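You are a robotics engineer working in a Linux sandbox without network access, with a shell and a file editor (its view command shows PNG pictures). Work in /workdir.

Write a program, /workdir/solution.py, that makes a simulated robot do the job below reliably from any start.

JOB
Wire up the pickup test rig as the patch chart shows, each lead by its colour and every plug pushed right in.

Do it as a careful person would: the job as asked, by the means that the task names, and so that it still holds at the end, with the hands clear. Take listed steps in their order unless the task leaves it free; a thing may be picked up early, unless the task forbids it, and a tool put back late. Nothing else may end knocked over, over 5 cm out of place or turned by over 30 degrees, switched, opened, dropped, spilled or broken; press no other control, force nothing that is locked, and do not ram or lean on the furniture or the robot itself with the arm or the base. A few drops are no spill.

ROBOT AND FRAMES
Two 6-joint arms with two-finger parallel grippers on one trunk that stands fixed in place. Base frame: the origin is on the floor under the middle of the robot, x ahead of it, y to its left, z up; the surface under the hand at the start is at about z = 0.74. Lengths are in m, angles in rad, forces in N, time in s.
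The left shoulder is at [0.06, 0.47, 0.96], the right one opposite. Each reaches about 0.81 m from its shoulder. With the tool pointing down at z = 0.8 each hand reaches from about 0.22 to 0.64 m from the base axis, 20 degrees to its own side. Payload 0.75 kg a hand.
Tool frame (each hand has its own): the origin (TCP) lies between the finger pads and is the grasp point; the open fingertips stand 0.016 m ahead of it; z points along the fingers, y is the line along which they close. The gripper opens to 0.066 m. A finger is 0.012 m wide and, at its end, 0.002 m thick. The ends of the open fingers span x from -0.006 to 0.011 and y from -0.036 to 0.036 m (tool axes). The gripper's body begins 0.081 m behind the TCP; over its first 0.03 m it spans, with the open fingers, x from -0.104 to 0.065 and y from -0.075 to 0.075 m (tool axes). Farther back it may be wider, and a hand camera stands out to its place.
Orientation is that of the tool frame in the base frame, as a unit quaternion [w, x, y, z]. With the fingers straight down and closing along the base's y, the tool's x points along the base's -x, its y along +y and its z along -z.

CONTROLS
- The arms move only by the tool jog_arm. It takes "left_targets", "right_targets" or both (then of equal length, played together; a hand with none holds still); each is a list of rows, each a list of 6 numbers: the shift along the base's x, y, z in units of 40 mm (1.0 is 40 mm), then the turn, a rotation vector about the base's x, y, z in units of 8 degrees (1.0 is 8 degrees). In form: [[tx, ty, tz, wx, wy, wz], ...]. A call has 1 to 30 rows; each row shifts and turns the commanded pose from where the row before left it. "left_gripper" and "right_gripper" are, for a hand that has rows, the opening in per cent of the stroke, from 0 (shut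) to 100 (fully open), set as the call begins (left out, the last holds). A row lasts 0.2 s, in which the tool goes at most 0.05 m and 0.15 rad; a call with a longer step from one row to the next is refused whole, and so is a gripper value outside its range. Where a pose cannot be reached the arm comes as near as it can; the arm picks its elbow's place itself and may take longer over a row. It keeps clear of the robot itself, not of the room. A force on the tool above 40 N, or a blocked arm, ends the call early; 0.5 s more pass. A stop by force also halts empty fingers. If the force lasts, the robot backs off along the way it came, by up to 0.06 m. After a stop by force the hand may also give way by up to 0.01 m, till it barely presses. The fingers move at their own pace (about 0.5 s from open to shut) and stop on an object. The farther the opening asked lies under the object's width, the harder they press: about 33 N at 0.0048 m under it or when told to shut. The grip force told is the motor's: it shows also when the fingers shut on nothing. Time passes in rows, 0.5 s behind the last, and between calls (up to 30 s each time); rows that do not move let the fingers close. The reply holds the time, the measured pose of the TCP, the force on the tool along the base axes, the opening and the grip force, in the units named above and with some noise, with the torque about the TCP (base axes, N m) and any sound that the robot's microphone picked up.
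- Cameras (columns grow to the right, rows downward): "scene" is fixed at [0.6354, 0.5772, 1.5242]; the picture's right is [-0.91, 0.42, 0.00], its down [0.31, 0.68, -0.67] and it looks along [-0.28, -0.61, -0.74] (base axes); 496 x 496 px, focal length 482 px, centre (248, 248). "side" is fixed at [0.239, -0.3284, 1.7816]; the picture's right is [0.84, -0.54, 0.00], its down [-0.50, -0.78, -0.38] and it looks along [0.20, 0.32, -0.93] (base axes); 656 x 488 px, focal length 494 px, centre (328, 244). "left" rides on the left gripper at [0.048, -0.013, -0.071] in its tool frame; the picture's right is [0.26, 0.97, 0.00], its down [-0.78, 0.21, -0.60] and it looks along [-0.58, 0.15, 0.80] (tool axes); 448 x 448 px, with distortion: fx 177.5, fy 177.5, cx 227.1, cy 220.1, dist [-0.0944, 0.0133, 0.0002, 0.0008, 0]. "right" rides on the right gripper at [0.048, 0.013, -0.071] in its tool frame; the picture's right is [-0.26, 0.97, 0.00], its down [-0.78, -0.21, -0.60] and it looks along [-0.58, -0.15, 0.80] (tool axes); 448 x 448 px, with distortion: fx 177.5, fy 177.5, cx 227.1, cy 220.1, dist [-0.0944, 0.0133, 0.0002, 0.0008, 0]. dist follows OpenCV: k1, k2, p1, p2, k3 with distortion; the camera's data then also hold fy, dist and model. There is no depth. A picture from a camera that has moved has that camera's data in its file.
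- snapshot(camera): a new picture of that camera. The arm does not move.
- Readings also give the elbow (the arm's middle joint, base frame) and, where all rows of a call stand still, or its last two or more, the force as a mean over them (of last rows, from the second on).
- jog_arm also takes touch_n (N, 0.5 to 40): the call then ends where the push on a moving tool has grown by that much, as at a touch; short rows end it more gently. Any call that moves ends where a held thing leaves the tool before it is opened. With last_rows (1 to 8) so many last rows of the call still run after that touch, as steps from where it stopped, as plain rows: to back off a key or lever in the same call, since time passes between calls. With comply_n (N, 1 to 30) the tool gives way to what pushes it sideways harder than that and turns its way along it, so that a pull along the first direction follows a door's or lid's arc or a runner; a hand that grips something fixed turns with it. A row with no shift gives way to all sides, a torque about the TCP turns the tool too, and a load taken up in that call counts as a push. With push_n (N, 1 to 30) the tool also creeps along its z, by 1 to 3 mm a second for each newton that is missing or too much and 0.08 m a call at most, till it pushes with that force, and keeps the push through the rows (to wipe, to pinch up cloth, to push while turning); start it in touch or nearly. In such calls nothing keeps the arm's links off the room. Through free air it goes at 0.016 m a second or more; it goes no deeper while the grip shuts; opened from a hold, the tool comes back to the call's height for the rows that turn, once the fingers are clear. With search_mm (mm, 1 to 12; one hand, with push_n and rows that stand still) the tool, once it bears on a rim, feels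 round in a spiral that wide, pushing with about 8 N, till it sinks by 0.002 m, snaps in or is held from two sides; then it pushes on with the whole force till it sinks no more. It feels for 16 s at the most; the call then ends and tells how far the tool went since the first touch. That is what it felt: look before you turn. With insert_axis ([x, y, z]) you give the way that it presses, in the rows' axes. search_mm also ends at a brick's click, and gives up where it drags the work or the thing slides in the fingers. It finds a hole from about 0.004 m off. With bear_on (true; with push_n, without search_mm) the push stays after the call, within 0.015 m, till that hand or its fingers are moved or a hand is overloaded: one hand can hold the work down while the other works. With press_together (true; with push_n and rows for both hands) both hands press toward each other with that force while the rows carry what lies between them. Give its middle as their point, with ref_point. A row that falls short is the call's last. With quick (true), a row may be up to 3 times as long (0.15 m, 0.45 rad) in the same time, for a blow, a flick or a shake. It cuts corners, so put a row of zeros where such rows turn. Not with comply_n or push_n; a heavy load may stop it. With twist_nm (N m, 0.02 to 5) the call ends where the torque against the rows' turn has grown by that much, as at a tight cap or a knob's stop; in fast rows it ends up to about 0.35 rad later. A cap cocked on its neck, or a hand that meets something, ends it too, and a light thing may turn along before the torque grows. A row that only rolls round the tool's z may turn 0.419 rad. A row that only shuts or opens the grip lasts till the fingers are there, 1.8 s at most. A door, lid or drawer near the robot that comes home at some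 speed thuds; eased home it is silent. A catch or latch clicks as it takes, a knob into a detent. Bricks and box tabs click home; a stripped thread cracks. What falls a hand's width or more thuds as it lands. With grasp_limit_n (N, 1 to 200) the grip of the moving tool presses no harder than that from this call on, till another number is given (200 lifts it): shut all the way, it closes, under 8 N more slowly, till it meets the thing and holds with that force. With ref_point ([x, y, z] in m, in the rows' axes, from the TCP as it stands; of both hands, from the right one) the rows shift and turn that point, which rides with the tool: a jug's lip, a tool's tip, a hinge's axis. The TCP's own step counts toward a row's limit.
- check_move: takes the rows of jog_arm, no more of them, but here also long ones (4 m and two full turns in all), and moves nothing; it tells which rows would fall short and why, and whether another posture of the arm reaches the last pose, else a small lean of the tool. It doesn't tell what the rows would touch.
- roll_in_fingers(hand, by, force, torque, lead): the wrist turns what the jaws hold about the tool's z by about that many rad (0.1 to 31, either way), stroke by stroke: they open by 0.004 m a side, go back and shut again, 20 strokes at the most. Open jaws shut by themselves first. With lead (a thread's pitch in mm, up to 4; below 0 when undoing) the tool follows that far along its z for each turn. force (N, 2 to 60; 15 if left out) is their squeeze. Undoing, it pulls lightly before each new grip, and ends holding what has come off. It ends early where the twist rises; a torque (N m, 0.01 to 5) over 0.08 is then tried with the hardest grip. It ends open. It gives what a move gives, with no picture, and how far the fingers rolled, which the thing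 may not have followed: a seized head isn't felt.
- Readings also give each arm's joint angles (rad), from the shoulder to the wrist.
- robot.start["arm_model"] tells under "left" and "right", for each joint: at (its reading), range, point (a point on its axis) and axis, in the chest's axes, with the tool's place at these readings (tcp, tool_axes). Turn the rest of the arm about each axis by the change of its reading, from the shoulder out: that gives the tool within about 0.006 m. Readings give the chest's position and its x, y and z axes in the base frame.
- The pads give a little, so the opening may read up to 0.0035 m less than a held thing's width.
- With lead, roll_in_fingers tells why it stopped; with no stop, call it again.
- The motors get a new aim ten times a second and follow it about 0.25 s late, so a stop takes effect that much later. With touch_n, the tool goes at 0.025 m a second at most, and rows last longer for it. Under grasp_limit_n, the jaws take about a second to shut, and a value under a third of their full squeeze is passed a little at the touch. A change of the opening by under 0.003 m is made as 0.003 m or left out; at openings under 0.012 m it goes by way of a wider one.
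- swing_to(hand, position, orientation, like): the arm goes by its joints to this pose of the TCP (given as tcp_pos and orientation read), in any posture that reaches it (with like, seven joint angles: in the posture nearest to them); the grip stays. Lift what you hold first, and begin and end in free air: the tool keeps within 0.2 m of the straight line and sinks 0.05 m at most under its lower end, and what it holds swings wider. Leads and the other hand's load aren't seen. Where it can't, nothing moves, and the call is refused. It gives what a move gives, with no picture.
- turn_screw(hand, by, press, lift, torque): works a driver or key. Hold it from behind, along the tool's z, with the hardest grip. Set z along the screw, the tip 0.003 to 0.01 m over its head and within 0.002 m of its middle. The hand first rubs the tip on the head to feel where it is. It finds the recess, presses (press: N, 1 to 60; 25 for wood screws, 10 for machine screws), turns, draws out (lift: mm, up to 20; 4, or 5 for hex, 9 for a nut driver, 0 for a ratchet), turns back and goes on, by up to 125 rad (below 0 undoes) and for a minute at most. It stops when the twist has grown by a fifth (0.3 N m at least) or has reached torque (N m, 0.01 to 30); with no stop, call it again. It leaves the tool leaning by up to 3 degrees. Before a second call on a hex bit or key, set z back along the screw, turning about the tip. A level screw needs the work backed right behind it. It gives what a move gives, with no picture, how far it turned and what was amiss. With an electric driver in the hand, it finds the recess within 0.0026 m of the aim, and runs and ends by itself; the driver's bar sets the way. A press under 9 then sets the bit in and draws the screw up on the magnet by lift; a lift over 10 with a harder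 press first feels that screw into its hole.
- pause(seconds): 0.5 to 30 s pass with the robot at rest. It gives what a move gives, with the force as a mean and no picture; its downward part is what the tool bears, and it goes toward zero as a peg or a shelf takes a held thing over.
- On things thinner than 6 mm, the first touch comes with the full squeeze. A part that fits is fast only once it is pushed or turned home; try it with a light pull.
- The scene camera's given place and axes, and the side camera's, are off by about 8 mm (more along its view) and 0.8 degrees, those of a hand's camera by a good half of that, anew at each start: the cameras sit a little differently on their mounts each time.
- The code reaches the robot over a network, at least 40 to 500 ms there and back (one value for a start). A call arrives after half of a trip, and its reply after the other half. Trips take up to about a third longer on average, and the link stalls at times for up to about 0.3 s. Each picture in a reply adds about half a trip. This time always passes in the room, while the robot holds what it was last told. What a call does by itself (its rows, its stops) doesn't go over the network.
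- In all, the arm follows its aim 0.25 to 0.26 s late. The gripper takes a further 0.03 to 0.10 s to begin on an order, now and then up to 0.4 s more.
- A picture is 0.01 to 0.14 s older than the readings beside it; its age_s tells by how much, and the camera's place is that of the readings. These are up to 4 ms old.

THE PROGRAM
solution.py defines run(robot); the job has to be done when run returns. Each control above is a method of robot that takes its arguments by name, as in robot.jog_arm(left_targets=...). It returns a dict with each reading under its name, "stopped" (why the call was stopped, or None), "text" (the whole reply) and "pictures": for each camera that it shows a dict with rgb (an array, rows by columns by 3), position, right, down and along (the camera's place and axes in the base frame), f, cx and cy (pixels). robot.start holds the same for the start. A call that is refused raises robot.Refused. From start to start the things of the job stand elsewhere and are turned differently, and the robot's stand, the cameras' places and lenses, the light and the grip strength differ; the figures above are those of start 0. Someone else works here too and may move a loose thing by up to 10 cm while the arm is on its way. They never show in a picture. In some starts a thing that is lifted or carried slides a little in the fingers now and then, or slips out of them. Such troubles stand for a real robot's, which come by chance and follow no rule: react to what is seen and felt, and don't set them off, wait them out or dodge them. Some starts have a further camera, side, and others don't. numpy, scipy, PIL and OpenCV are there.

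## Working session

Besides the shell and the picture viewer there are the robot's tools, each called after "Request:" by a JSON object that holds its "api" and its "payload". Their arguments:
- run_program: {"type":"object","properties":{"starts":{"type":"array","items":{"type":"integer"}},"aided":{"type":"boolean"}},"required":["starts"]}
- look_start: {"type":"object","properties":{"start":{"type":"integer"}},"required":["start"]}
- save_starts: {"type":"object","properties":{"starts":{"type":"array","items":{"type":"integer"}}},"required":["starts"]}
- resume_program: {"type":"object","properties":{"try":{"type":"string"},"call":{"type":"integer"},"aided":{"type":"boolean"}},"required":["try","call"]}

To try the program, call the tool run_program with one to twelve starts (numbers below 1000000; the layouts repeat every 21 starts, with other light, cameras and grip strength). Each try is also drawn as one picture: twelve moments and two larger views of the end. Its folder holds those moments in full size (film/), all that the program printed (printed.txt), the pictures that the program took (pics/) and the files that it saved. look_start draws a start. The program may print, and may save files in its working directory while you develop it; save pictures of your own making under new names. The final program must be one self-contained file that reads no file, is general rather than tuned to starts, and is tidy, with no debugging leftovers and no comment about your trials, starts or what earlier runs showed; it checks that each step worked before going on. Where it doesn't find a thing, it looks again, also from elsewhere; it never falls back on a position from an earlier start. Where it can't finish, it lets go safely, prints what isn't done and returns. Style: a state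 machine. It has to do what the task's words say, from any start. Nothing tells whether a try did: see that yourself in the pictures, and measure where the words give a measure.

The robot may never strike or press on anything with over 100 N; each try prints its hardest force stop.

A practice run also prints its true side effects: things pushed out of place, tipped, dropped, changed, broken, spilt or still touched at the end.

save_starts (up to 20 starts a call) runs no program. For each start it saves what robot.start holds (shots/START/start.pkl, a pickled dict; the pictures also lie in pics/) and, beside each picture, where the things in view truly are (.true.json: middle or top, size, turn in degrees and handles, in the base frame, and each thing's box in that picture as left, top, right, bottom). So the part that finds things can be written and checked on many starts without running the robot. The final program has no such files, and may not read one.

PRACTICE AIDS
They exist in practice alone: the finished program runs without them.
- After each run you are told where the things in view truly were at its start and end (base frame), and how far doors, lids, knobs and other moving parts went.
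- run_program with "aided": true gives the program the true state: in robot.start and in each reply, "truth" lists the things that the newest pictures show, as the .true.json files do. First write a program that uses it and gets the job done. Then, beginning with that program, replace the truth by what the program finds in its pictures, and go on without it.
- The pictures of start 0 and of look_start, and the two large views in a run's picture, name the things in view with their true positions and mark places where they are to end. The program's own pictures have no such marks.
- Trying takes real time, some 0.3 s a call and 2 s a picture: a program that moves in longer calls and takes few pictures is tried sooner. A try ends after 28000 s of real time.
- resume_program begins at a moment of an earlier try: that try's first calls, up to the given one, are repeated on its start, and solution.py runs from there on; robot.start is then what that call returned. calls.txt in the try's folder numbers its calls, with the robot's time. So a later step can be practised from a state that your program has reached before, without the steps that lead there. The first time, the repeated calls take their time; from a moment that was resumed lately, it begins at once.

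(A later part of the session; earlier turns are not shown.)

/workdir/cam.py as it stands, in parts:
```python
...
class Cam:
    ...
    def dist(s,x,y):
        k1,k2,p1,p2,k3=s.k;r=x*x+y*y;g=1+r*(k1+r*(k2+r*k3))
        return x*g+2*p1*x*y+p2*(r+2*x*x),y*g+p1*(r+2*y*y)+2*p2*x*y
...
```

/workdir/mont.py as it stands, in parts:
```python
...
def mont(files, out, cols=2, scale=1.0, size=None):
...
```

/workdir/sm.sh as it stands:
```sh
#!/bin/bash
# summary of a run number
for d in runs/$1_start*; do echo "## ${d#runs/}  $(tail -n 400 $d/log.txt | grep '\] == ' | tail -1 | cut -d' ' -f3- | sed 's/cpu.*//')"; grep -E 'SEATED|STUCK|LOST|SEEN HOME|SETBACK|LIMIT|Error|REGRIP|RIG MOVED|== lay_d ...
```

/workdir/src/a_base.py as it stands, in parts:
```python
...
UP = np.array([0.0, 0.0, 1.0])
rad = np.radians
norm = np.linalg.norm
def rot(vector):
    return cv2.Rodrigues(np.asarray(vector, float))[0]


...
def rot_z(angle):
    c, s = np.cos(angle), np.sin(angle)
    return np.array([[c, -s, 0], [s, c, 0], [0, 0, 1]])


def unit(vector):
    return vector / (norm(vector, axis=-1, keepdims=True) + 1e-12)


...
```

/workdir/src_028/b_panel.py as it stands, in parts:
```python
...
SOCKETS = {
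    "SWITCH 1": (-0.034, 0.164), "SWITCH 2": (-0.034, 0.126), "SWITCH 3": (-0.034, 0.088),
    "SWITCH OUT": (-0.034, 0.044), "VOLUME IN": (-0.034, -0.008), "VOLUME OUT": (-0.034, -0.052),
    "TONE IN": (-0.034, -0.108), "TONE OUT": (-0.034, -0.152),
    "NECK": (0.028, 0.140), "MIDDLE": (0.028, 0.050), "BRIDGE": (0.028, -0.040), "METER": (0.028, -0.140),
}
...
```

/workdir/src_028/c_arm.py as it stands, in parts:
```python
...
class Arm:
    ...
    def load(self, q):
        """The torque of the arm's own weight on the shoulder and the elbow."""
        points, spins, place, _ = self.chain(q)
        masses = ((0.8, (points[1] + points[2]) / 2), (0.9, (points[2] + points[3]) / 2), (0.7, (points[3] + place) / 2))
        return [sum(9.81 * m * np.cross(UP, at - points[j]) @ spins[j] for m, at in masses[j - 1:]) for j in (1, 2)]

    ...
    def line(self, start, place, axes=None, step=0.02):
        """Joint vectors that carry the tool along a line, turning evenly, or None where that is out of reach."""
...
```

```bash
cd /workdir && cat src/dev.py; sed -n 1,60p src/b_panel.py; cat ld.py; ./sm.sh 029
```

```text
# ---- development harness
import pickle as _pk, os as _os, time as _tm
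np.set_printoptions(precision=4,suppress=True,linewidth=200)
def say(*a):
    with open('log.txt','a') as f: print(f'[{Rec.n}]',*a,file=f)
class Rec:
    n=0
    def __init__(s,robot): s._r=robot; s.start=robot.start; s.Refused=robot.Refused
    def __getattr__(s,name):
        def f(**k):
            if _tm.time()-_t0>LIMIT: say('REAL TIME LIMIT'); raise SystemExit
            r=getattr(s._r,name)(**k); Rec.n+=1
            with open('calls.pkl','ab') as o: _pk.dump((Rec.n,name,k,{a:b for a,b in r.items() if a!='pictures'}),o)
            return r
        return f
def checkpoint(obj,link,tag=''):
    r=link.robot; link.robot=None
    _os.makedirs('ck',exist_ok=True); _pk.dump(obj,open(f'ck/{Rec.n}.pkl','wb')); link.robot=r; say('checkpoint',tag)
def keep(cam,tag,**extra):
    extra['armname']=cam.arm.name
    _os.makedirs('views',exist_ok=True)
    _pk.dump(dict(picture=cam.picture,place=cam.place,axes=cam.axes,**extra),open(f'views/{Rec.n:04d}_{tag}.pkl','wb'))
    cv2.imwrite(f'views/{Rec.n:04d}_{tag}.png',cam.rgb[...,::-1])
import sys as _sys, types as _ty
_m=_ty.ModuleType('sol'); _sys.modules['sol']=_m
def _register():
    for k,v in list(globals().items()):
        if isinstance(v,type) and v.__module__==__name__: v.__module__='sol'; setattr(_m,k,v)
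def restore(robot,path):
    _register()
    obj=_pk.load(open(path,'rb')); link=obj[0]; link.robot=Rec(robot); Rec.n=int(_os.path.basename(path)[:-4]); return obj
def shot(link,c,tag=''):
    cv2.imwrite(f'views/{Rec.n+1:04d}_{c}{tag}.png',link.call('snapshot',camera=c)['pictures'][c]['rgb'][...,::-1])
def show(job,p):
    return f'<{np.round(job.room.to_panel(p.middle)*1000,1)} yaw {np.degrees(wrap(p.yaw-job.room.yaw)):.0f} dip {np.degrees(p.dip):.1f} s {p.score:.2f}>'
LIMIT=600;DIAGNOSE=True
STOP=lambda job,state:False
def trace(job,state):
    global JOB; JOB=job
    say('==',state.__name__,job.colour,job.socket,job.arm.name,'t',job.link.reading['clock'],'real',round(_tm.time()-_t0),'cpu',round(_tm.process_time()),_tm.strftime('%H:%M:%S'))
    if state.__name__ in ('read_chart','survey','choose','carry','aim','regrip','lay_down','finish'):
        _register();l=job.link;r=l.robot;l.robot=None;l.reading.pop('pictures',None);v=job.views;job.views=None
        _os.makedirs('ck',exist_ok=True);_pk.dump((l,job,state.__name__),open(f'ck/{Rec.n}.pkl','wb'));l.robot=r;job.views=v
    if STOP(job,state): raise SystemExit
_t0=_tm.time()
def begin(robot,ck=None):
    _register()
    try:
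        if ck:
            l,job,state=restore(robot,'/workdir/runs/'+ck);job.run(getattr(job,state))
        else:
            job=Job(Rec(robot));job.run(job.start)
    except SystemExit: pass
    except Exception:
        import traceback;say(traceback.format_exc())

def DIAG(arm): return ''
def diag(arm):
    cam=arm.look();f=track_panel(JOB.calibration.on_panel(cam),(),(0.002,0.01))
    if not f: return 'lost'
    T=cam.axes@f[0].axes.T;ins=JOB.insertion
    hole=cam.place+T@(np.r_[SOCKETS[JOB.socket],0]-f[0].place)
    return f'dhole {np.round((hole-ins.hole)@ins.frame*1000,1)} drot {np.round(np.degrees(rotvec(T@JOB.room.axes.T))@ins.frame,1)}'
def truth(arm):
    r=arm.link.call('snapshot',camera=arm.name); ins=JOB.insertion
    cv2.imwrite(f'views/{Rec.n:04d}_push.png',r['pictures'][arm.name]['rgb'][...,::-1])
    t=r.get('truth'); t=t if isinstance(t,list) else t.get('things')
    p=min((x for x in t if x['name']==JOB.colour+' plug'),key=lambda x:norm(np.array(x['centre'])-ins.hole),default=None)
    return p and (p['centre'],p['tilt'],p['yaw'],p['foot_top_z'])
# ---------------------------------------------------------------- the rig
# Panel frame: origin in the middle of the rig's top, x to its back, y to its left.

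SOCKETS = {
    "SWITCH 1": (-0.034, 0.164), "SWITCH 2": (-0.034, 0.126), "SWITCH 3": (-0.034, 0.088),
    "SWITCH OUT": (-0.034, 0.044), "VOLUME IN": (-0.034, -0.008), "VOLUME OUT": (-0.034, -0.052),
    "TONE IN": (-0.034, -0.108), "TONE OUT": (-0.034, -0.152),
    "NECK": (0.028, 0.140), "MIDDLE": (0.028, 0.050), "BRIDGE": (0.028, -0.040), "METER": (0.028, -0.140),
}
RING_RADIUS = 0.0091
FRAME_X = (-0.08985, -0.0163)
FRAME_Y = ((0.0221, 0.1838), (-0.0759, 0.0138), (-0.1838, -0.08415))
LABEL_WIDTHS = {"1": 0.007, "2": 0.007, "3": 0.007, "OUT": 0.030, "IN": 0.014,
                "NECK": 0.041, "MIDDLE": 0.049, "BRIDGE": 0.049, "METER": 0.049}
TITLES = (("SWITCH", 0.156, 0.046, 0.008), ("VOLUME", -0.014, 0.045, 0.008), ("TONE", -0.112, 0.044, 0.011))
TRIMMERS = ((-0.076, -0.058), (-0.076, -0.159))
RIG_HALF = np.array([0.095, 0.198])
RIG_HEIGHT = 0.042


def draw_print(step):
    """The panel's white print, as plane_grid lays out 0.3 by 0.48 m about its middle."""
    fine = 0.0002
    image = np.zeros((1500, 2400), np.uint8)

    def pixel(x, y):
        return int(round((0.24 - y) / fine)), int(round((0.15 - x) / fine))

    labels = [(text, -0.0762, y, width, height) for text, y, width, height in TITLES]
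    for name, (x, y) in SOCKETS.items():
        cv2.circle(image, pixel(x, y), int(RING_RADIUS / fine), 255, 5)
        text = name.split()[-1]
        labels.append((text, x - 0.0178, y, LABEL_WIDTHS[text], 0.0105))
    for y0, y1 in FRAME_Y:
        cv2.rectangle(image, pixel(FRAME_X[0], y0), pixel(FRAME_X[1], y1), 255, 4)
    for text, x, y, width, height in labels:
        glyphs = cv2.putText(np.zeros((60, 400), np.uint8), text, (5, 50), 0, 1.6, 255, 6)
        left, top, w, h = cv2.boundingRect(glyphs)
        glyphs = cv2.resize(glyphs[top:top + h, left:left + w], (int(width / fine), int(height / fine)))
        left, top = pixel(x + height / 2, y + width / 2)
        image[top:top + glyphs.shape[0], left:left + glyphs.shape[1]] |= glyphs
    image = cv2.resize(image, None, fx=fine / step, fy=fine / step, interpolation=cv2.INTER_AREA)
    return cv2.GaussianBlur(image.astype(np.float32) / 255, (0, 0), 1.2)


def print_lines():
    """Points on the printed rings and frames, and the direction across the line at each."""
    angles = np.arange(-10, 11) * np.pi / 12
    spokes = np.c_[np.cos(angles), np.sin(angles), 0 * angles]
    lines = [(np.r_[centre, 0] + RING_RADIUS * spoke, spoke) for centre in SOCKETS.values() for spoke in spokes]
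    for y0, y1 in FRAME_Y:
        lines += [((x, y, 0), (1, 0, 0)) for x in FRAME_X for y in np.arange(y0 + 0.006, y1 - 0.005, 0.005)]
        lines += [((x, y, 0), (0, 1, 0)) for y in (y0, y1) for x in np.linspace(-0.084, -0.022, 13)]
    return np.array(lines).transpose(1, 0, 2)


PRINT_FINE, PRINT_COARSE = draw_print(0.001), draw_print(0.002)
PRINT_MARGIN = cv2.dilate((PRINT_FINE > 0.1).astype(np.uint8), np.ones((4, 4), np.uint8))
LINE_POINTS, LINE_NORMALS = print_lines()

import sys,types,pickle,glob,numpy as np,cv2
src=''.join(open(f).read() for f in sorted(glob.glob('/workdir/src/[a-z]_*.py')))
S=types.ModuleType('sol');sys.modules['sol']=S;exec(compile(src,'sol','exec'),S.__dict__)
globals().update({k:v for k,v in S.__dict__.items() if not k.startswith('__')})
np.set_printoptions(precision=4,suppress=True,linewidth=200)
def view(f):
    d=pickle.load(open(f,'rb'));c=Camera(d['picture'],d['place'],d['axes']);c.extra=d;return c
def calls(run):
    f=open(run+'/calls.pkl','rb');o=[]
    while 1:
        try:o.append(pickle.load(f))
        except EOFError:return o
def V(f,room=None):
    c=view(f);c.fingers=c.extra['fingers'];return View(c,room or c.extra['room'])
def VN(run,n): return V(glob.glob(f'/workdir/runs/{run}/views/{n:04d}*.pkl')[0])
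## 029_start0  lay_down yellow TONE IN left t 1065.1 real 1691 
71:pinl(-0.3,0.4)x1 75:OK:NECK#1 104:pinl(0.5,0.5)x1 108:OK:S1#1 139:pinr(0.6,0.)x1 143:OK:S2#1 170:pinr(-2.1,1.)x1 177:stuck:MIDDLE#1 188:REGRIP right 0 0.0102 192:OK:MIDDLE#1 223:pinl(-0.8,0.4)x1 230:OK:S3#1 249:!found no way into the socket 250:lay 279:pinr(-0.9,-0.3)x1 286:stuck:BRIDGE#2 295:REGRIP right -7 0.0111 299:OK:BRIDGE#1 314:lay 350:pinr(1.2,0.8)x2 353:OK:METER#2 378:pinr(0.1,0.1)x1 381:OK:TOUT#1 408:pinr(0.7,0.5)x1 411:OK:VIN#1 438:pinr(-0.,-0.1)x1 445:stuck:SOUT#1 454:REGRIP right 0 0.0111 459:OK:SOUT#1 476:lay 478:REAL TIME LIMIT 
## 029_start1  feel purple METER right t 986.2 real 1681 
75:pinl(0.5,0.2)x1 82:stuck:NECK#1 91:REGRIP left 0 0.011 98:OK:NECK#1 143:pinl(-2.8,-0.1)x5 150:stuck:S1#1 161:REGRIP left 7 0.0106 166:OK:S1#1 197:pinr(-1.2,-0.8)x1 204:stuck:S2#1 214:REGRIP right 82 0.0106 220:OK:S2#1 249:pinr(-0.4,-0.9)x1 256:stuck:MIDDLE#1 266:REGRIP right 15 0.0103 268:OK:MIDDLE#1 300:pinl(-0.4,-0.)x1 304:OK:S3#1 385:!nohole 386:lay 405:lay 424:lay 442:lay 458:lay 486:REAL TIME LIMIT 
## 029_start11  find green SWITCH OUT right t 980.6 real 1694 
76:pinl(-0.8,-0.3)x3 80:OK:NECK#1 113:pinl(1.2,-0.4)x2 118:OK:S1#1 148:pinr(-2.,-0.4)x1 155:stuck:MIDDLE#1 164:REGRIP right 22 0.0106 169:OK:MIDDLE#1 195:pinr(-0.3,1.1)x1 202:stuck:S2#1 212:REGRIP left 22 0.0101 216:OK:S2#1 242:pinl(-0.1,0.5)x1 249:OK:S3#1 277:pinr(-1.,0.2)x1 284:OK:BRIDGE#1 311:pinr(-1.7,-0.8)x1 318:stuck:METER#1 327:REGRIP right 0 0.0106 330:OK:METER#1 359:pinr(0.8,-0.4)x1 365:OK:TOUT#1 394:pinr(-1.6,0.2)x1 401:stuck:SOUT#1 410:REGRIP right 15 0.0109 417:stuck:SOUT#1 426:REGRIP right 15 0.0109 428:OK:SOUT#2 435:REAL TIME LIMIT 
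## 029_start13  push green VOLUME IN right t 1075.1 real 1706 
84:pinl(-0.5,0.1)x1 88:OK:NECK#1 114:pinl(-0.8,0.1)x1 119:OK:S1#1 147:pinr(0.1,0.7)x1 151:OK:S2#1 177:pinr(-0.7,0.4)x1 181:OK:MIDDLE#1 210:pinl(-1.1,0.4)x1 217:OK:S3#1 235:lay 262:pinr(-0.4,-0.4)x1 266:OK:BRIDGE#2 281:lay 311:pinr(-0.5,-1.3)x1 318:stuck:METER#2 328:REGRIP right 0 0.0108 332:OK:METER#1 359:pinr(0.3,-0.4)x1 363:OK:TOUT#1 397:pinr(-2.,0.2)x3 404:stuck:SOUT#1 413:REGRIP right 15 0.0108 417:OK:SOUT#1 445:pinr(-0.8,-0.3)x1 445:REAL TIME LIMIT 
## 029_start2  find yellow TONE IN right t 1061.2 real 1646 
68:pinl(-1.,-0.2)x1 72:OK:NECK#1 99:pinl(-0.3,-0.1)x1 103:OK:S1#1 131:pinr(-1.3,1.1)x1 138:stuck:S2#1 147:REGRIP right 75 0.0108 151:OK:S2#1 174:pinr(-0.9,0.1)x1 178:OK:MIDDLE#1 206:pinl(-0.1,0.8)x1 212:OK:S3#1 239:pinr(-0.4,-0.5)x1 246:stuck:BRIDGE#1 255:REGRIP right -7 0.0108 257:OK:BRIDGE#1 284:pinr(-0.5,-0.8)x1 289:OK:METER#1 317:pinr(0.2,-0.3)x1 321:OK:TOUT#1 350:pinr(-0.8,0.3)x1 355:!LEFT 355:OK:SOUT#1 382:pinr(-0.9,-0.1)x1 388:!FORCE 388:stuck:VIN#1 399:REGRIP right 68 0.0101 403:OK:VIN#1 410:!noway 425:lay 443:!notthere 467:!noway 510:!FORCE 528:!notthere 559:REAL TIME LIMIT 
## 029_start4  recover yellow VOLUME IN left t 1046.2 real 1701 
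85:pinl(-0.2,0.4)x1 92:stuck:NECK#1 101:REGRIP left 0 0.0108 104:OK:NECK#1 137:pinl(0.5,-0.4)x2 141:OK:S1#1 180:pinr(-1.9,-0.2)x3 184:OK:MIDDLE#1 219:pinr(-1.2,-0.2)x3 223:OK:S2#1 252:pinl(-0.9,0.4)x1 257:OK:S3#1 303:pinr(1.2,0.2)x4 308:OK:BRIDGE#1 336:pinr(-1.3,-0.)x1 340:OK:METER#1 373:pinr(-0.5,-0.5)x2 380:OK:TOUT#1 415:pinr(-2.3,-0.2)x3 420:OK:SOUT#1 446:pinr(-2.2,-0.3)x1 453:stuck:VIN#1 465:REGRIP right 15 0.0101 469:OK:VIN#1 476:!noway 482:!noway 488:!noway 494:!noway 500:!noway 506:!noway 506:REAL TIME LIMIT 
## 029_start5  push purple METER right t 1028.4 real 1691 
72:pinl(-0.4,0.)x1 78:OK:NECK#1 110:pinl(-1.6,0.3)x3 115:OK:S1#1 166:pinr(-3.5,0.1)x7 170:OK:MIDDLE#1 235:pinr(-5.5,0.1)x13 238:stuck:S2#1 247:REGRIP right 22 0.0 247:!the plug is not in its socket 262:!badgrip 263:lay 288:pinr(-0.7,-0.5)x1 294:stuck:S2#3 303:REGRIP right 22 0.0106 310:OK:S2#2 341:pinl(-0.1,0.1)x1 347:!LEFT 347:stuck:S3#1 357:REGRIP right 82 0.0109 361:OK:S3#1 385:pinr(-0.1,0.2)x1 392:stuck:BRIDGE#1 401:REGRIP right 0 0.0109 404:OK:BRIDGE#1 434:pinr(-0.6,-0.2)x1 441:stuck:METER#1 450:REGRIP right -7 0.0109 452:REAL TIME LIMIT 
## 029_start8  regrip green SWITCH OUT right t 956.5 real 1693 
73:pinl(-0.2,0.6)x1 78:OK:NECK#1 109:pinl(-1.,-0.)x3 113:OK:S1#1 147:pinr(-0.7,0.2)x1 153:OK:S2#1 179:pinr(-0.6,-0.1)x1 183:OK:MIDDLE#1 211:pinl(-1.8,0.3)x1 215:OK:S3#1 255:pinr(-1.1,0.3)x4 262:stuck:BRIDGE#1 274:REGRIP right 0 0.0101 278:OK:BRIDGE#1 314:pinr(-1.,0.2)x1 317:OK:METER#1 355:pinr(-0.8,0.2)x3 359:OK:TOUT#1 404:pinr(-1.9,-0.4)x5 411:stuck:SOUT#1 421:REGRIP right 22 0.0107 428:stuck:SOUT#1 439:REGRIP right 22 0.011 446:stuck:SOUT#2 456:REGRIP right 22 0.0107 463:stuck:SOUT#3 471:REAL TIME LIMIT 
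```

```bash
cd /workdir && ls runs/029_start0 runs/029_start0/film; ls shots/0 shots/0/pics; python3 - <<'E'
import json,glob,numpy as np
for s in range(21):
    T={}
    for f in glob.glob(f'shots/{s}/pics/*.true.json'):
        d=json.load(open(f)); d=d if isinstance(d,list) else d.get('things')
        for t in d:
            T[(t['name'],tuple(np.round(t.get('centre',t.get('top',[0,0,0])),3)))]=t
    if s==0:
        for k,t in T.items(): print(k,{a:b for a,b in t.items() if a not in('name','box')})
    print(s,[ (k[0][:3],k[1][:2],round(t.get('yaw',0))) for k,t in T.items() if k[0].split()[0] in('yellow','purple') and 'plug' in k[0]],[(k[1][:2],round(t.get('yaw',0))) for k,t in T.items() if 'rig' in k[0]][:1])
E
```

```text
runs/029_start0:
calls.pkl
calls.txt
ck
film
film.png
log.txt
pics
printed.txt
solution.py
views

runs/029_start0/film:
00_0s.png
01_51s.png
02_105s.png
03_160s.png
04_238s.png
05_340s.png
06_508s.png
07_616s.png
08_729s.png
09_835s.png
10_954s.png
11_1073s.png
shots/0:
pics
start.pkl

shots/0/pics:
000_left.json
000_left.png
000_left.true.json
000_right.json
000_right.png
000_right.true.json
000_scene.json
000_scene.png
000_scene.true.json
000_side.json
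000_side.png
000_side.true.json
('red patch lead', (np.float64(0.343), np.float64(0.244), np.float64(0.743))) {'centre': [0.343, 0.244, 0.743], 'corners': [[0.3, 0.197, 0.746], [0.337, 0.181, 0.746], [0.377, 0.279, 0.742], [0.35, 0.291, 0.742]], 'top_z': 0.746}
('red plug', (np.float64(0.291), np.float64(0.176), np.float64(0.746))) {'centre': [0.291, 0.176, 0.746], 'size': [0.012, 0.012, 0.048], 'yaw': 67.0, 'tilt': 90, 'foot_top_z': [0.74, 0.752]}
('red plug', (np.float64(0.328), np.float64(0.16), np.float64(0.746))) {'centre': [0.328, 0.16, 0.746], 'size': [0.012, 0.012, 0.048], 'yaw': 66.0, 'tilt': 90, 'foot_top_z': [0.74, 0.752]}
('white patch lead', (np.float64(0.425), np.float64(-0.431), np.float64(0.743))) {'centre': [0.425, -0.431, 0.743], 'corners': [[0.397, -0.375, 0.746], [0.414, -0.479, 0.742], [0.446, -0.472, 0.742], [0.437, -0.369, 0.746]], 'top_z': 0.746}
('white plug', (np.float64(0.394), np.float64(-0.352), np.float64(0.746))) {'centre': [0.394, -0.352, 0.746], 'size': [0.012, 0.012, 0.048], 'yaw': 98.0, 'tilt': 90, 'foot_top_z': [0.74, 0.752]}
('white plug', (np.float64(0.433), np.float64(-0.346), np.float64(0.746))) {'centre': [0.433, -0.346, 0.746], 'size': [0.012, 0.012, 0.048], 'yaw': 98.0, 'tilt': 90, 'foot_top_z': [0.74, 0.752]}
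('blue patch lead', (np.float64(0.405), np.float64(0.277), np.float64(0.743))) {'centre': [0.405, 0.277, 0.743], 'corners': [[0.376, 0.22, 0.746], [0.416, 0.214, 0.746], [0.427, 0.323, 0.742], [0.398, 0.327, 0.742]], 'top_z': 0.746}
('blue plug', (np.float64(0.372), np.float64(0.197), np.float64(0.746))) {'centre': [0.372, 0.197, 0.746], 'size': [0.012, 0.012, 0.048], 'yaw': 82.0, 'tilt': 90, 'foot_top_z': [0.74, 0.752]}
('blue plug', (np.float64(0.412), np.float64(0.191), np.float64(0.746))) {'centre': [0.412, 0.191, 0.746], 'size': [0.012, 0.012, 0.048], 'yaw': 81.0, 'tilt': 90, 'foot_top_z': [0.74, 0.752]}
('green patch lead', (np.float64(0.535), np.float64(-0.442), np.float64(0.743))) {'centre': [0.535, -0.442, 0.743], 'corners': [[0.507, -0.385, 0.746], [0.525, -0.489, 0.742], [0.556, -0.482, 0.742], [0.546, -0.379, 0.746]], 'top_z': 0.746}
('green plug', (np.float64(0.503), np.float64(-0.363), np.float64(0.746))) {'centre': [0.503, -0.363, 0.746], 'size': [0.012, 0.012, 0.048], 'yaw': 98.0, 'tilt': 90, 'foot_top_z': [0.74, 0.752]}
('green plug', (np.float64(0.543), np.float64(-0.356), np.float64(0.746))) {'centre': [0.543, -0.356, 0.746], 'size': [0.012, 0.012, 0.048], 'yaw': 99.0, 'tilt': 90, 'foot_top_z': [0.74, 0.752]}
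('yellow patch lead', (np.float64(0.567), np.float64(0.285), np.float64(0.743))) {'centre': [0.567, 0.285, 0.743], 'corners': [[0.545, 0.333, 0.742], [0.557, 0.222, 0.746], [0.597, 0.228, 0.746], [0.574, 0.336, 0.742]], 'top_z': 0.746}
('yellow plug', (np.float64(0.56), np.float64(0.2), np.float64(0.746))) {'centre': [0.56, 0.2, 0.746], 'size': [0.012, 0.012, 0.048], 'yaw': 99.0, 'tilt': 90, 'foot_top_z': [0.74, 0.752]}
('yellow plug', (np.float64(0.6), np.float64(0.206), np.float64(0.746))) {'centre': [0.6, 0.206, 0.746], 'size': [0.012, 0.012, 0.048], 'yaw': 98.0, 'tilt': 90, 'foot_top_z': [0.74, 0.752]}
('purple patch lead', (np.float64(0.674), np.float64(-0.419), np.float64(0.743))) {'centre': [0.674, -0.419, 0.743], 'corners': [[0.633, -0.372, 0.746], [0.678, -0.465, 0.742], [0.706, -0.454, 0.742], [0.67, -0.356, 0.746]], 'top_z': 0.746}
0 [('yel', (np.float64(0.56), np.float64(0.2)), 99), ('yel', (np.float64(0.6), np.float64(0.206)), 98)] []
1 [('yel', (np.float64(0.584), np.float64(0.22)), 60), ('yel', (np.float64(0.619), np.float64(0.201)), 60)] []
2 [('yel', (np.float64(0.65), np.float64(0.226)), 82), ('yel', (np.float64(0.689), np.float64(0.22)), 81)] []
3 [('yel', (np.float64(0.56), np.float64(0.234)), 19), ('yel', (np.float64(0.597), np.float64(0.247)), 109)] []
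4 [('yel', (np.float64(0.666), np.float64(0.186)), 79), ('yel', (np.float64(0.705), np.float64(0.178)), 79), ('pur', (np.float64(0.583), np.float64(-0.32)), 90)] []
5 [('yel', (np.float64(0.589), np.float64(0.165)), 80), ('yel', (np.float64(0.628), np.float64(0.158)), 80)] []
6 [('yel', (np.float64(0.62), np.float64(0.235)), 65), ('yel', (np.float64(0.656), np.float64(0.219)), 65)] []
7 [('yel', (np.float64(0.583), np.float64(0.157)), 38), ('yel', (np.float64(0.615), np.float64(0.153)), -22)] []
8 [('yel', (np.float64(0.589), np.float64(0.23)), 71), ('yel', (np.float64(0.627), np.float64(0.217)), 71)] []
9 [('yel', (np.float64(0.604), np.float64(0.19)), 114), ('yel', (np.float64(0.64), np.float64(0.206)), 114)] []
10 [('yel', (np.float64(0.627), np.float64(0.223)), 55), ('yel', (np.float64(0.66), np.float64(0.2)), 55)] []
11 [('yel', (np.float64(0.685), np.float64(0.171)), 111), ('yel', (np.float64(0.722), np.float64(0.185)), 111)] []
12 [('yel', (np.float64(0.564), np.float64(0.181)), 97), ('yel', (np.float64(0.604), np.float64(0.185)), 96)] []
13 [('yel', (np.float64(0.603), np.float64(0.217)), 84), ('yel', (np.float64(0.642), np.float64(0.213)), 84)] []
14 [('yel', (np.float64(0.591), np.float64(0.14)), 69), ('yel', (np.float64(0.629), np.float64(0.125)), 68)] []
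15 [('yel', (np.float64(0.585), np.float64(0.121)), 74), ('yel', (np.float64(0.624), np.float64(0.11)), 73)] []
16 [('yel', (np.float64(0.605), np.float64(0.226)), 82), ('yel', (np.float64(0.644), np.float64(0.221)), 82)] []
17 [('yel', (np.float64(0.602), np.float64(0.129)), 81), ('yel', (np.float64(0.642), np.float64(0.123)), 80)] []
18 [('yel', (np.float64(0.588), np.float64(0.123)), 86), ('yel', (np.float64(0.628), np.float64(0.12)), 85)] []
19 [('yel', (np.float64(0.585), np.float64(0.197)), 117), ('yel', (np.float64(0.62), np.float64(0.215)), -81)] []
20 [('yel', (np.float64(0.62), np.float64(0.217)), -141), ('yel', (np.float64(0.639), np.float64(0.21)), 92)] []
```

View /workdir/runs/029_start0/film.png

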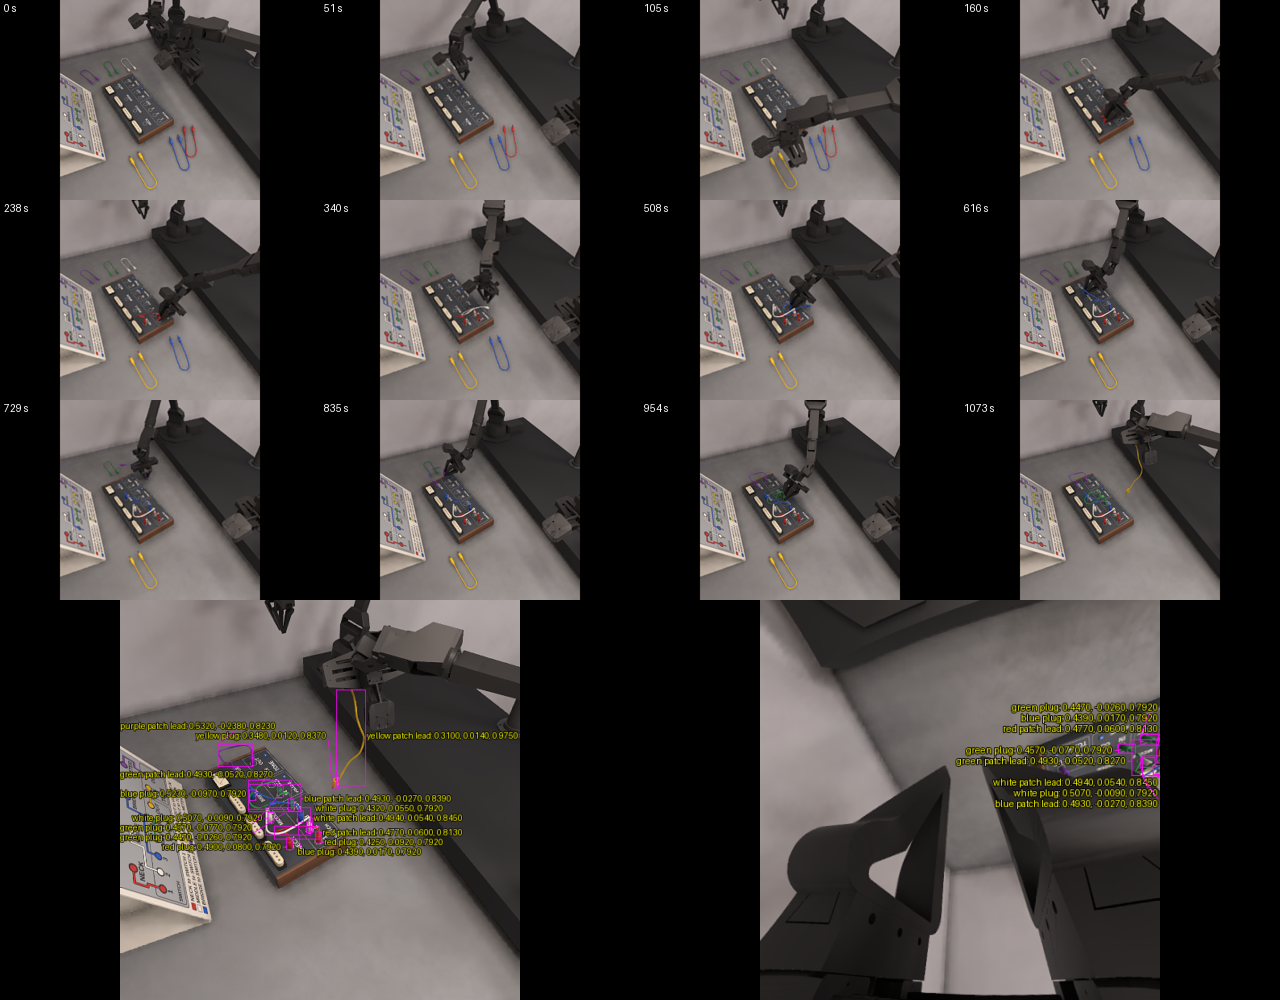

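```bash
cd /workdir && cat rigview.py zoom.py mont.py; for s in 0 2 4 5 8 11 13; do n=$(grep -E 'SEATED BRIDGE' runs/029_start$s/log.txt | head -1 | sed -E 's/^\[([0-9]+)\].*/\1/'); echo $s $n $(ls runs/029_start$s/views | grep png | awk -F_ -v n=$n '$1+0>n && $1+0<n+70' | tr '\n' ' '); done
```

```text
# rigview.py out cols scale run:call ...  scene crop round the rig
import sys,glob,json,cv2,numpy as np
from ld import *
def rigcrop(run,n,s,half=62):
    fs=[f for f in sorted(glob.glob(f'runs/{run}/views/*scene*.png')) if int(f.split('/')[-1][:4])>=n] or sorted(glob.glob(f'runs/{run}/views/*scene*.png'))[-1:]
    f=fs[0];j=json.load(open(f'runs/{run}/pics/000_scene.json'));a=cv2.imread(f)
    room=pickle.load(open(sorted(glob.glob(f'runs/{run}/views/*.pkl'))[-1],'rb'))['room']
    j['rgb']=a;c=Camera(j);x,y=c.project(room.origin+(-0.03,0,0.03)).astype(int)
    a=cv2.getRectSubPix(a,(2*half+30,2*half+30),(int(x),int(y)));a=cv2.resize(a,None,fx=s,fy=s,interpolation=cv2.INTER_CUBIC);a=(255*(a/255.)**0.7).astype(np.uint8)
    cv2.putText(a,run[9:]+' '+f.split('/')[-1][:-4],(2,12),0,0.45,(0,255,255),1);return a
if __name__=='__main__':
    cols=int(sys.argv[2]);ims=[rigcrop(x.split(':')[0],int(x.split(':')[1]),float(sys.argv[3])) for x in sys.argv[4:]]
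    ims+=[ims[0]*0]*(-len(ims)%cols);cv2.imwrite(sys.argv[1],np.vstack([np.hstack(ims[i:i+cols]) for i in range(0,len(ims),cols)]))
import sys,cv2,numpy as np
# zoom.py out x0 y0 x1 y1 scale files  (rotated by 180)
out=sys.argv[1];x0,y0,x1,y1,s=map(int,sys.argv[2:7]);ims=[]
for f in sys.argv[7:]:
    a=cv2.imread(f)
    if a is None: print('missing',f);continue
    a=a[y0:y1,x0:x1]
    if 'scene' not in f:a=a[::-1,::-1]
    a=cv2.resize(a,None,fx=s,fy=s,interpolation=cv2.INTER_CUBIC);a=(255*(a/255.)**0.7).astype(np.uint8)
    cv2.putText(a,f.split('_start')[-1].replace('/views/',' ')[:22],(2,12),0,0.45,(0,255,255),1);ims.append(a)
cv2.imwrite(out,np.hstack(ims))
import sys, cv2, numpy as np
def mont(files, out, cols=2, scale=1.0, size=None):
    import os; files=[f for f in files if not isinstance(f,str) or os.path.exists(f)]
    ims=[cv2.imread(f) if isinstance(f,str) else f for f in files]
    ims=[cv2.resize(i,None,fx=scale,fy=scale,interpolation=cv2.INTER_CUBIC if scale>1 else cv2.INTER_AREA) for i in ims]
    h=max(i.shape[0] for i in ims); w=max(i.shape[1] for i in ims)
    rows=(len(ims)+cols-1)//cols
    M=np.zeros((rows*h,cols*w,3),np.uint8)
    for k,i in enumerate(ims):
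        M[(k//cols)*h:(k//cols)*h+i.shape[0],(k%cols)*w:(k%cols)*w+i.shape[1]]=i
        if isinstance(files[k],str):
            cv2.putText(M,'/'.join(files[k].split('/')[-3:]).replace('/pics','').replace('.png',''),((k%cols)*w+3,(k//cols)*h+12),0,0.42,(0,255,255),1)
    cv2.imwrite(out,M)
if __name__=='__main__':
    mont(sys.argv[4:],sys.argv[1],int(sys.argv[2]),float(sys.argv[3]))
0 299 0302_blue_standing.png 0303_scene.png 0305_purple_wide.png 0307_purple_side.png 0309_purple_before.png 0323_purple_wide.png 0325_purple_close.png 0327_purple_before.png 0333_purple_shut.png 0339_purple_hover.png 0340_scene_hover.png 0356_purple_standing.png 0357_scene.png 0359_purple_wide.png 0361_purple_close.png 0363_purple_before.png 0368_purple_shut.png
2 257 0260_blue_standing.png 0261_scene.png 0263_purple_wide.png 0265_purple_side.png 0267_purple_before.png 0273_purple_shut.png 0279_purple_hover.png 0280_scene_hover.png 0292_purple_standing.png 0293_scene.png 0295_purple_wide.png 0297_purple_close.png 0300_purple_side.png 0302_purple_before.png 0308_purple_shut.png 0311_purple_hover.png 0312_scene_hover.png 0324_purple_standing.png 0325_scene.png
4 308 0311_blue_standing.png 0312_scene.png 0314_purple_wide.png 0316_purple_side.png 0318_purple_before.png 0323_purple_shut.png 0329_purple_hover.png 0330_scene_hover.png 0343_purple_standing.png 0344_scene.png 0346_purple_wide.png 0348_purple_close.png 0351_purple_before.png 0356_purple_shut.png 0359_purple_hover.png 0360_scene_hover.png
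5 404 0407_blue_standing.png 0408_scene.png 0410_purple_wide.png 0412_purple_side.png 0414_purple_before.png 0420_purple_shut.png 0426_purple_hover.png 0427_scene_hover.png 0444_purple_standing.png 0445_scene.png 0447_purple_standing.png
8 278 0281_blue_standing.png 0282_scene.png 0285_purple_wide.png 0288_purple_wide.png 0290_purple_side.png 0292_purple_before.png 0300_purple_shut.png 0306_purple_hover.png 0307_scene_hover.png 0320_purple_standing.png 0321_scene.png 0323_purple_wide.png 0325_purple_close.png 0327_purple_side.png 0329_purple_before.png 0334_purple_shut.png 0337_purple_hover.png 0338_scene_hover.png
11 284 0287_blue_standing.png 0288_scene.png 0290_purple_wide.png 0292_purple_side.png 0294_purple_before.png 0299_purple_shut.png 0305_purple_hover.png 0306_scene_hover.png 0321_purple_standing.png 0322_scene.png 0324_purple_standing.png 0333_purple_standing.png 0334_scene.png 0336_purple_wide.png 0338_purple_close.png 0340_purple_side.png 0342_purple_before.png 0348_purple_shut.png 0351_purple_hover.png 0352_scene_hover.png
13 266 0269_blue_standing.png 0270_scene.png 0272_purple_wide.png 0274_purple_side.png 0276_purple_before.png 0290_purple_wide.png 0292_purple_close.png 0294_purple_before.png 0299_purple_shut.png 0305_purple_hover.png 0306_scene_hover.png 0321_purple_standing.png 0322_scene.png 0324_purple_standing.png 0335_purple_standing.png
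```

```bash
cd /workdir && python3 rigview.py m.png 4 2.4 029_start0:350 029_start2:290 029_start4:340 029_start5:440 029_start8:318 029_start11:332 029_start13:320 029_start4:470 && echo ok
```

```text
ok
```

View /workdir/m.png

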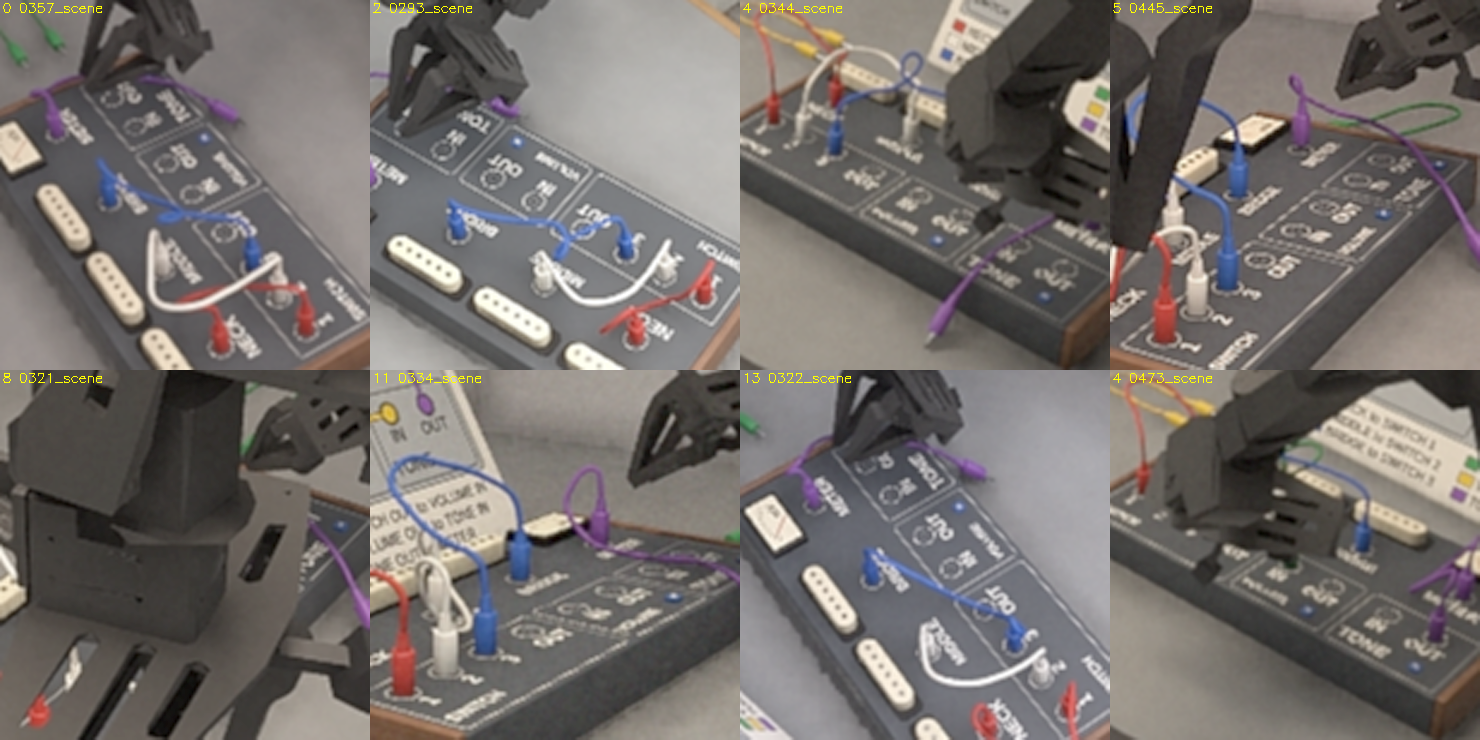

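```bash
cd /workdir && cat > sd.py <<'E'
import re,sys,glob,numpy as np
for run in sorted(glob.glob('runs/029_start*')):
    L=open(run+'/log.txt').read().split('\n');col=None;out={}
    for l in L:
        m=re.match(r'\[\d+\] == (\w+) (\w+) ',l)
        if m: col=m.group(2)
        P=[(np.array(a.split(),float),float(y),float(d),float(s)) for a,y,d,s in re.findall(r'<\[([-\d. ]+)\] yaw (-?\d+) dip ([-\d.]+) s ([\d.]+)>',l)]
        if '] guesses' in l: G=P
        if '] plan' in l:
            p=P[0];o=[g for g in G if np.linalg.norm(g[0]-p[0])>15 and g[3]>.7]
            y=np.radians(p[1]);left=np.array([-np.sin(y),np.cos(y),0])
            side=round((o[0][0]-p[0])@left) if o else None
            out.setdefault(col,[]).append(f"{'LAY' if len(P)>1 else ''}[{p[0][0]:.0f},{p[0][1]:.0f} y{p[1]:.0f} d{p[2]:.0f} partner{side}]")
        m=re.search(r'\] way \S+ yaw (-?\d+)',l)
        if m: out[col].append('yaw'+m.group(1))
        m=re.search(r'(SEATED|STUCK) (.*) attempt',l)
        if m and m.group(2) not in out[col]: out[col].append(m.group(2))
    for c in sys.argv[1:]: print(run[9:],c,' '.join(out.get(c,[])))
E
python3 sd.py blue; python3 sd.py white
```

```text
start0 blue [-28,265 y-109 d0 partner-39] yaw0 SWITCH 3 [-132,101 y-163 d40 partnerNone] [-133,66 y-158 d39 partner7] yaw-7 BRIDGE
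start1 blue [-50,307 y-84 d0 partner39] yaw7 SWITCH 3 [-131,68 y-143 d34 partnerNone] yaw0 LAY[-136,-5 y-163 d-1 partner-113] LAY[-137,-48 y-144 d7 partnerNone] LAY[-135,-47 y-144 d6 partnerNone] LAY[-144,-22 y-145 d8 partnerNone]
start11 blue [-65,294 y-105 d-0 partner40] yaw15 SWITCH 3 [-123,91 y161 d42 partner-4] yaw0 BRIDGE
start13 blue [7,278 y-78 d0 partner-40] yaw15 SWITCH 3 LAY[-150,115 y-165 d31 partnerNone] [-134,-25 y-124 d27 partnerNone] yaw0 BRIDGE
start2 blue [114,253 y-80 d-0 partner-40] yaw-7 SWITCH 3 [-131,94 y-167 d42 partner53] yaw-7 BRIDGE
start4 blue [16,271 y-69 d-0 partner-40] yaw15 SWITCH 3 [-162,108 y-168 d26 partner-57] yaw0 BRIDGE
start5 blue [-18,293 y-86 d0 partner40] yaw0 SWITCH 3 [-115,92 y166 d41 partnerNone] yaw0 BRIDGE
start8 blue [-55,291 y-96 d-0 partner40] yaw22 SWITCH 3 [-147,90 y-175 d31 partnerNone] yaw0 BRIDGE
start0 white [-107,-269 y88 d-0 partner40] yaw83 SWITCH 2 [-119,108 y169 d46 partner-1] yaw0 MIDDLE
start1 white [-172,-138 y120 d-0 partner40] yaw82 SWITCH 2 [-123,101 y-175 d45 partner-6] yaw15 MIDDLE
start11 white [-143,-268 y74 d-0 partner-40] yaw15 MIDDLE [-132,37 y160 d31 partnerNone] yaw68 SWITCH 2
start13 white [-24,-268 y79 d-0 partner40] yaw82 SWITCH 2 [-120,95 y-178 d51 partner-5] yaw15 MIDDLE
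start2 white [-151,-247 y77 d-0 partner40] yaw75 SWITCH 2 [-122,101 y179 d38 partner-1] yaw0 MIDDLE
start4 white [-179,-208 y136 d-0 partner-41] yaw15 MIDDLE [-138,60 y-163 d36 partner-1] yaw30 SWITCH 2
start5 white [-176,-160 y97 d0 partner-40] yaw0 MIDDLE [-131,64 y-178 d37 partner-1] yaw22 SWITCH 2 [-28,110 y67 d-2 partnerNone] [-113,48 y135 d42 partnerNone] yaw15
start8 white [-31,-297 y87 d-0 partner40] yaw45 SWITCH 2 [-128,97 y163 d44 partner-4] yaw22 MIDDLE
```

```bash
cd /workdir && cat > rod.py <<'E'
# offline elastic cord model (panel frame, metres)
import numpy as np,cv2
from scipy.spatial.transform import Rotation as Ro, Slerp
from ld import SOCKETS,rot,rot_z,rot_y,unit,norm,UP,rad
N=20;L=0.24;l=L/N
def natural():
    s=np.arange(N+1)*l;a=np.clip((s+l/2-(L/2-0.027))/0.054,0,1)-np.clip((s-l/2-(L/2-0.027))/0.054,0,1)
    return Ro.from_rotvec(np.outer(a*np.pi,[0,0,1])).as_matrix()   # bends toward local +y (inner side)
R0=natural()
def skew(v):
    return np.stack([np.cross(np.eye(3)[k],v) for k in range(3)],-1)  # d(w x v)/dw
class Rod:
    def __init__(s,Lg=0.064):
        s.k=Lg**3/l   # weight per length = 1
        s.Q=np.tile(np.eye(3),(N+1,1,1));s.posts=[]
    def fk(s):
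        F=[];R=s.A
        for i in range(N+1): R=R@R0[i]@s.Q[i];F.append(R)
        F=np.array(F);P=s.a+np.r_[[np.zeros(3)],np.cumsum(F[:-1,:,0]*l,0)];return F,P
    def solve(s,b,B,it=6,free_roll=False,damp=0.6):
        k=s.k;low=np.tril(np.ones((N+1,N+1)),-1)
        for _ in range(it):
            F,P=s.fk()
            J=skew(P[:,None]-P[None])*low[:,:,None,None]   # node, joint, 3, 3
            J=J.transpose(0,2,1,3).reshape(N+1,3,-1)
            g=(k*np.einsum('iab,ib->ia',F,Ro.from_matrix(s.Q).as_rotvec())).ravel()+l*J[:,2].sum(0)
            rows=[J[-1]*150];res=[(P[-1]-b)*150]
            e=Ro.from_matrix(F[-1]@B.T).as_rotvec();W=np.eye(3)
            if free_roll: e=np.cross(B[:,0],F[-1][:,0]);W=W-np.outer(B[:,0],B[:,0])
            rows.append(np.tile(W,N+1)*1.5);res.append(e*1.5)
            d=np.abs(P-(0,0,-0.05))-(0.095,0.198,0.05);o=np.maximum(d,0);dist=norm(o,axis=1)+np.minimum(d.max(1),0)
            for i in np.where(dist<0.002)[0]:
                n=unit(o[i]*np.sign(P[i]-(0,0,-0.05))) if dist[i]>0 else UP
                rows.append(n[None]@J[i]*8);res.append([(dist[i]-0.002)*8])
            for i in np.where(P[:,2]<-0.04)[0]: rows.append(J[i,2:]*8);res.append([(P[i,2]+0.04)*8])
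            for c in s.posts:
                v=P-np.c_[np.tile(c,(N+1,1)),np.clip(P[:,2],0,0.03)];dd=norm(v,axis=1)
                for i in np.where(dd<0.009)[0]: rows.append(unit(v[i])[None]@J[i]*5);res.append([(dd[i]-0.009)*5])
            D=P[:,None]-P[None];dd=norm(D,axis=2)
            for i,j in np.argwhere((dd<0.009)&(np.triu(np.ones_like(dd),3)>0)): rows.append(unit(D[i,j])[None]@(J[i]-J[j])*8);res.append([(dd[i,j]-0.009)*8])
            A=np.vstack(rows);r=np.concatenate(res)
            x=-np.linalg.solve(A.T@A+k*(1+damp)*np.eye(3*N+3),g+A.T@r).reshape(-1,3)
            x/=max(1,np.abs(np.cumsum(x,0)).max()/0.25)
            s.Q=s.Q@Ro.from_rotvec(np.einsum('iab,ia->ib',F,x)).as_matrix()
        s.F,s.P=s.fk()
    def anchor(s,name,inner):
        s.a=np.r_[SOCKETS[name],0.034];y=np.array([np.cos(inner),np.sin(inner),0]);s.A=np.c_[UP,y,np.cross(UP,y)]
    def go(s,b,B,steps=12,**k):
        b0,B0=s.P[-1].copy(),s.F[-1].copy();w=Ro.from_matrix(B@B0.T).as_rotvec()
        for t in np.arange(1,steps+1)/steps: s.solve(b0+t*(b-b0),rot(t*w)@B0,**k)
def frame(d,y): y=unit(y-d*(y@d));return np.c_[d,y,np.cross(d,y)]
def draw(r,title='',S=1000):
    im=np.full((330,400,3),255,np.uint8)
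    top=lambda p:(int(200-p[1]*S),int(110-p[0]*S));front=lambda p:(int(200-p[1]*S),int(320-p[2]*S))
    for c in SOCKETS.values(): cv2.circle(im,top(c),6,(0,0,0),1)
    cv2.line(im,(0,320),(400,320),(0,0,0))
    for f in top,front:
        for a,b in zip(r.P,r.P[1:]): h=min(max(a[2]/0.1,0),1);cv2.line(im,f(a),f(b),(int(255*h),0,int(255*(1-h))),3,cv2.LINE_AA)
    cv2.putText(im,title,(2,12),0,0.45,(0,100,0),1);return im
def lay(first,inner,mid,yaw,dip,Lg=0.064,posts=()):
    """first plug in with its inner side toward 'inner'; loose plug brought to mid with free roll"""
    r=Rod(Lg);r.anchor(first,inner);r.posts=[SOCKETS[p] for p in posts]
    d=np.array([np.cos(yaw)*np.cos(dip),np.sin(yaw)*np.cos(dip),-np.sin(dip)])
    # start: cord bent to the far side and hanging down
    r.Q=np.array([R0[i].T for i in range(N+1)]);far=rot_z(0)@np.array([-1.,0,0]);ax=r.A.T@np.cross(UP,far)
    for i in range(10): r.Q[i]=r.Q[i]@rot(ax*0.26)
    r.F,r.P=r.fk();r.go(mid-0.022*d,frame(d,r.F[-1][:,1]),10,free_roll=True);r.solve(mid-0.022*d,frame(d,r.F[-1][:,1]),80,free_roll=True);return r
def second(r,name,yaw,via=(),rise=0.07):
    d=r.F[-1][:,0];left=unit(np.cross(UP,d));G0=np.c_[d,left,np.cross(d,left)];roll=G0.T@r.F[-1]
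    right=np.array([np.sin(yaw),-np.cos(yaw),0]);G1=np.c_[-UP,right,np.cross(-UP,right)];B=G1@roll
    r.go(r.P[-1]+0.035*UP,r.F[-1],4)
    end=np.r_[SOCKETS[name],0.034]
    for p in (*via,end+rise*UP): r.go(np.array(p),B,14)
    r.go(end,B,6);r.solve(end,B,150);return r
if __name__=='__main__':
    import sys,time;from mont import mont;t=time.time();Lg=float(sys.argv[1])
    C={0:(-1,0,(-133,66),-158,39,-7),2:(-1,-7,(-131,94),-167,42,-7),4:(-1,15,(-162,108),-168,26,0),13:(-1,15,(-134,-25),-124,27,0),5:(1,0,(-115,92),166,41,0),11:(1,15,(-123,91),161,42,0),8:(1,22,(-147,90),-175,31,0)}
    ims=[]
    for s,(side,y1,m,yaw,dip,y2) in C.items():
        r=lay('SWITCH 3',rad(y1-90*side),np.r_[m,-24]/1000,rad(yaw),rad(dip),Lg,['MIDDLE','SWITCH 2']);ims.append(draw(r,f'{s} laid'))
        second(r,'BRIDGE',rad(y2));ims.append(draw(r,f'{s} side {side}'))
    mont(ims[1::2]+ims[0:1]+ims[8:9],'m.png',3);print(time.time()-t)
E
OMP_NUM_THREADS=1 python3 rod.py 0.064
```

```text
1.568551778793335
```

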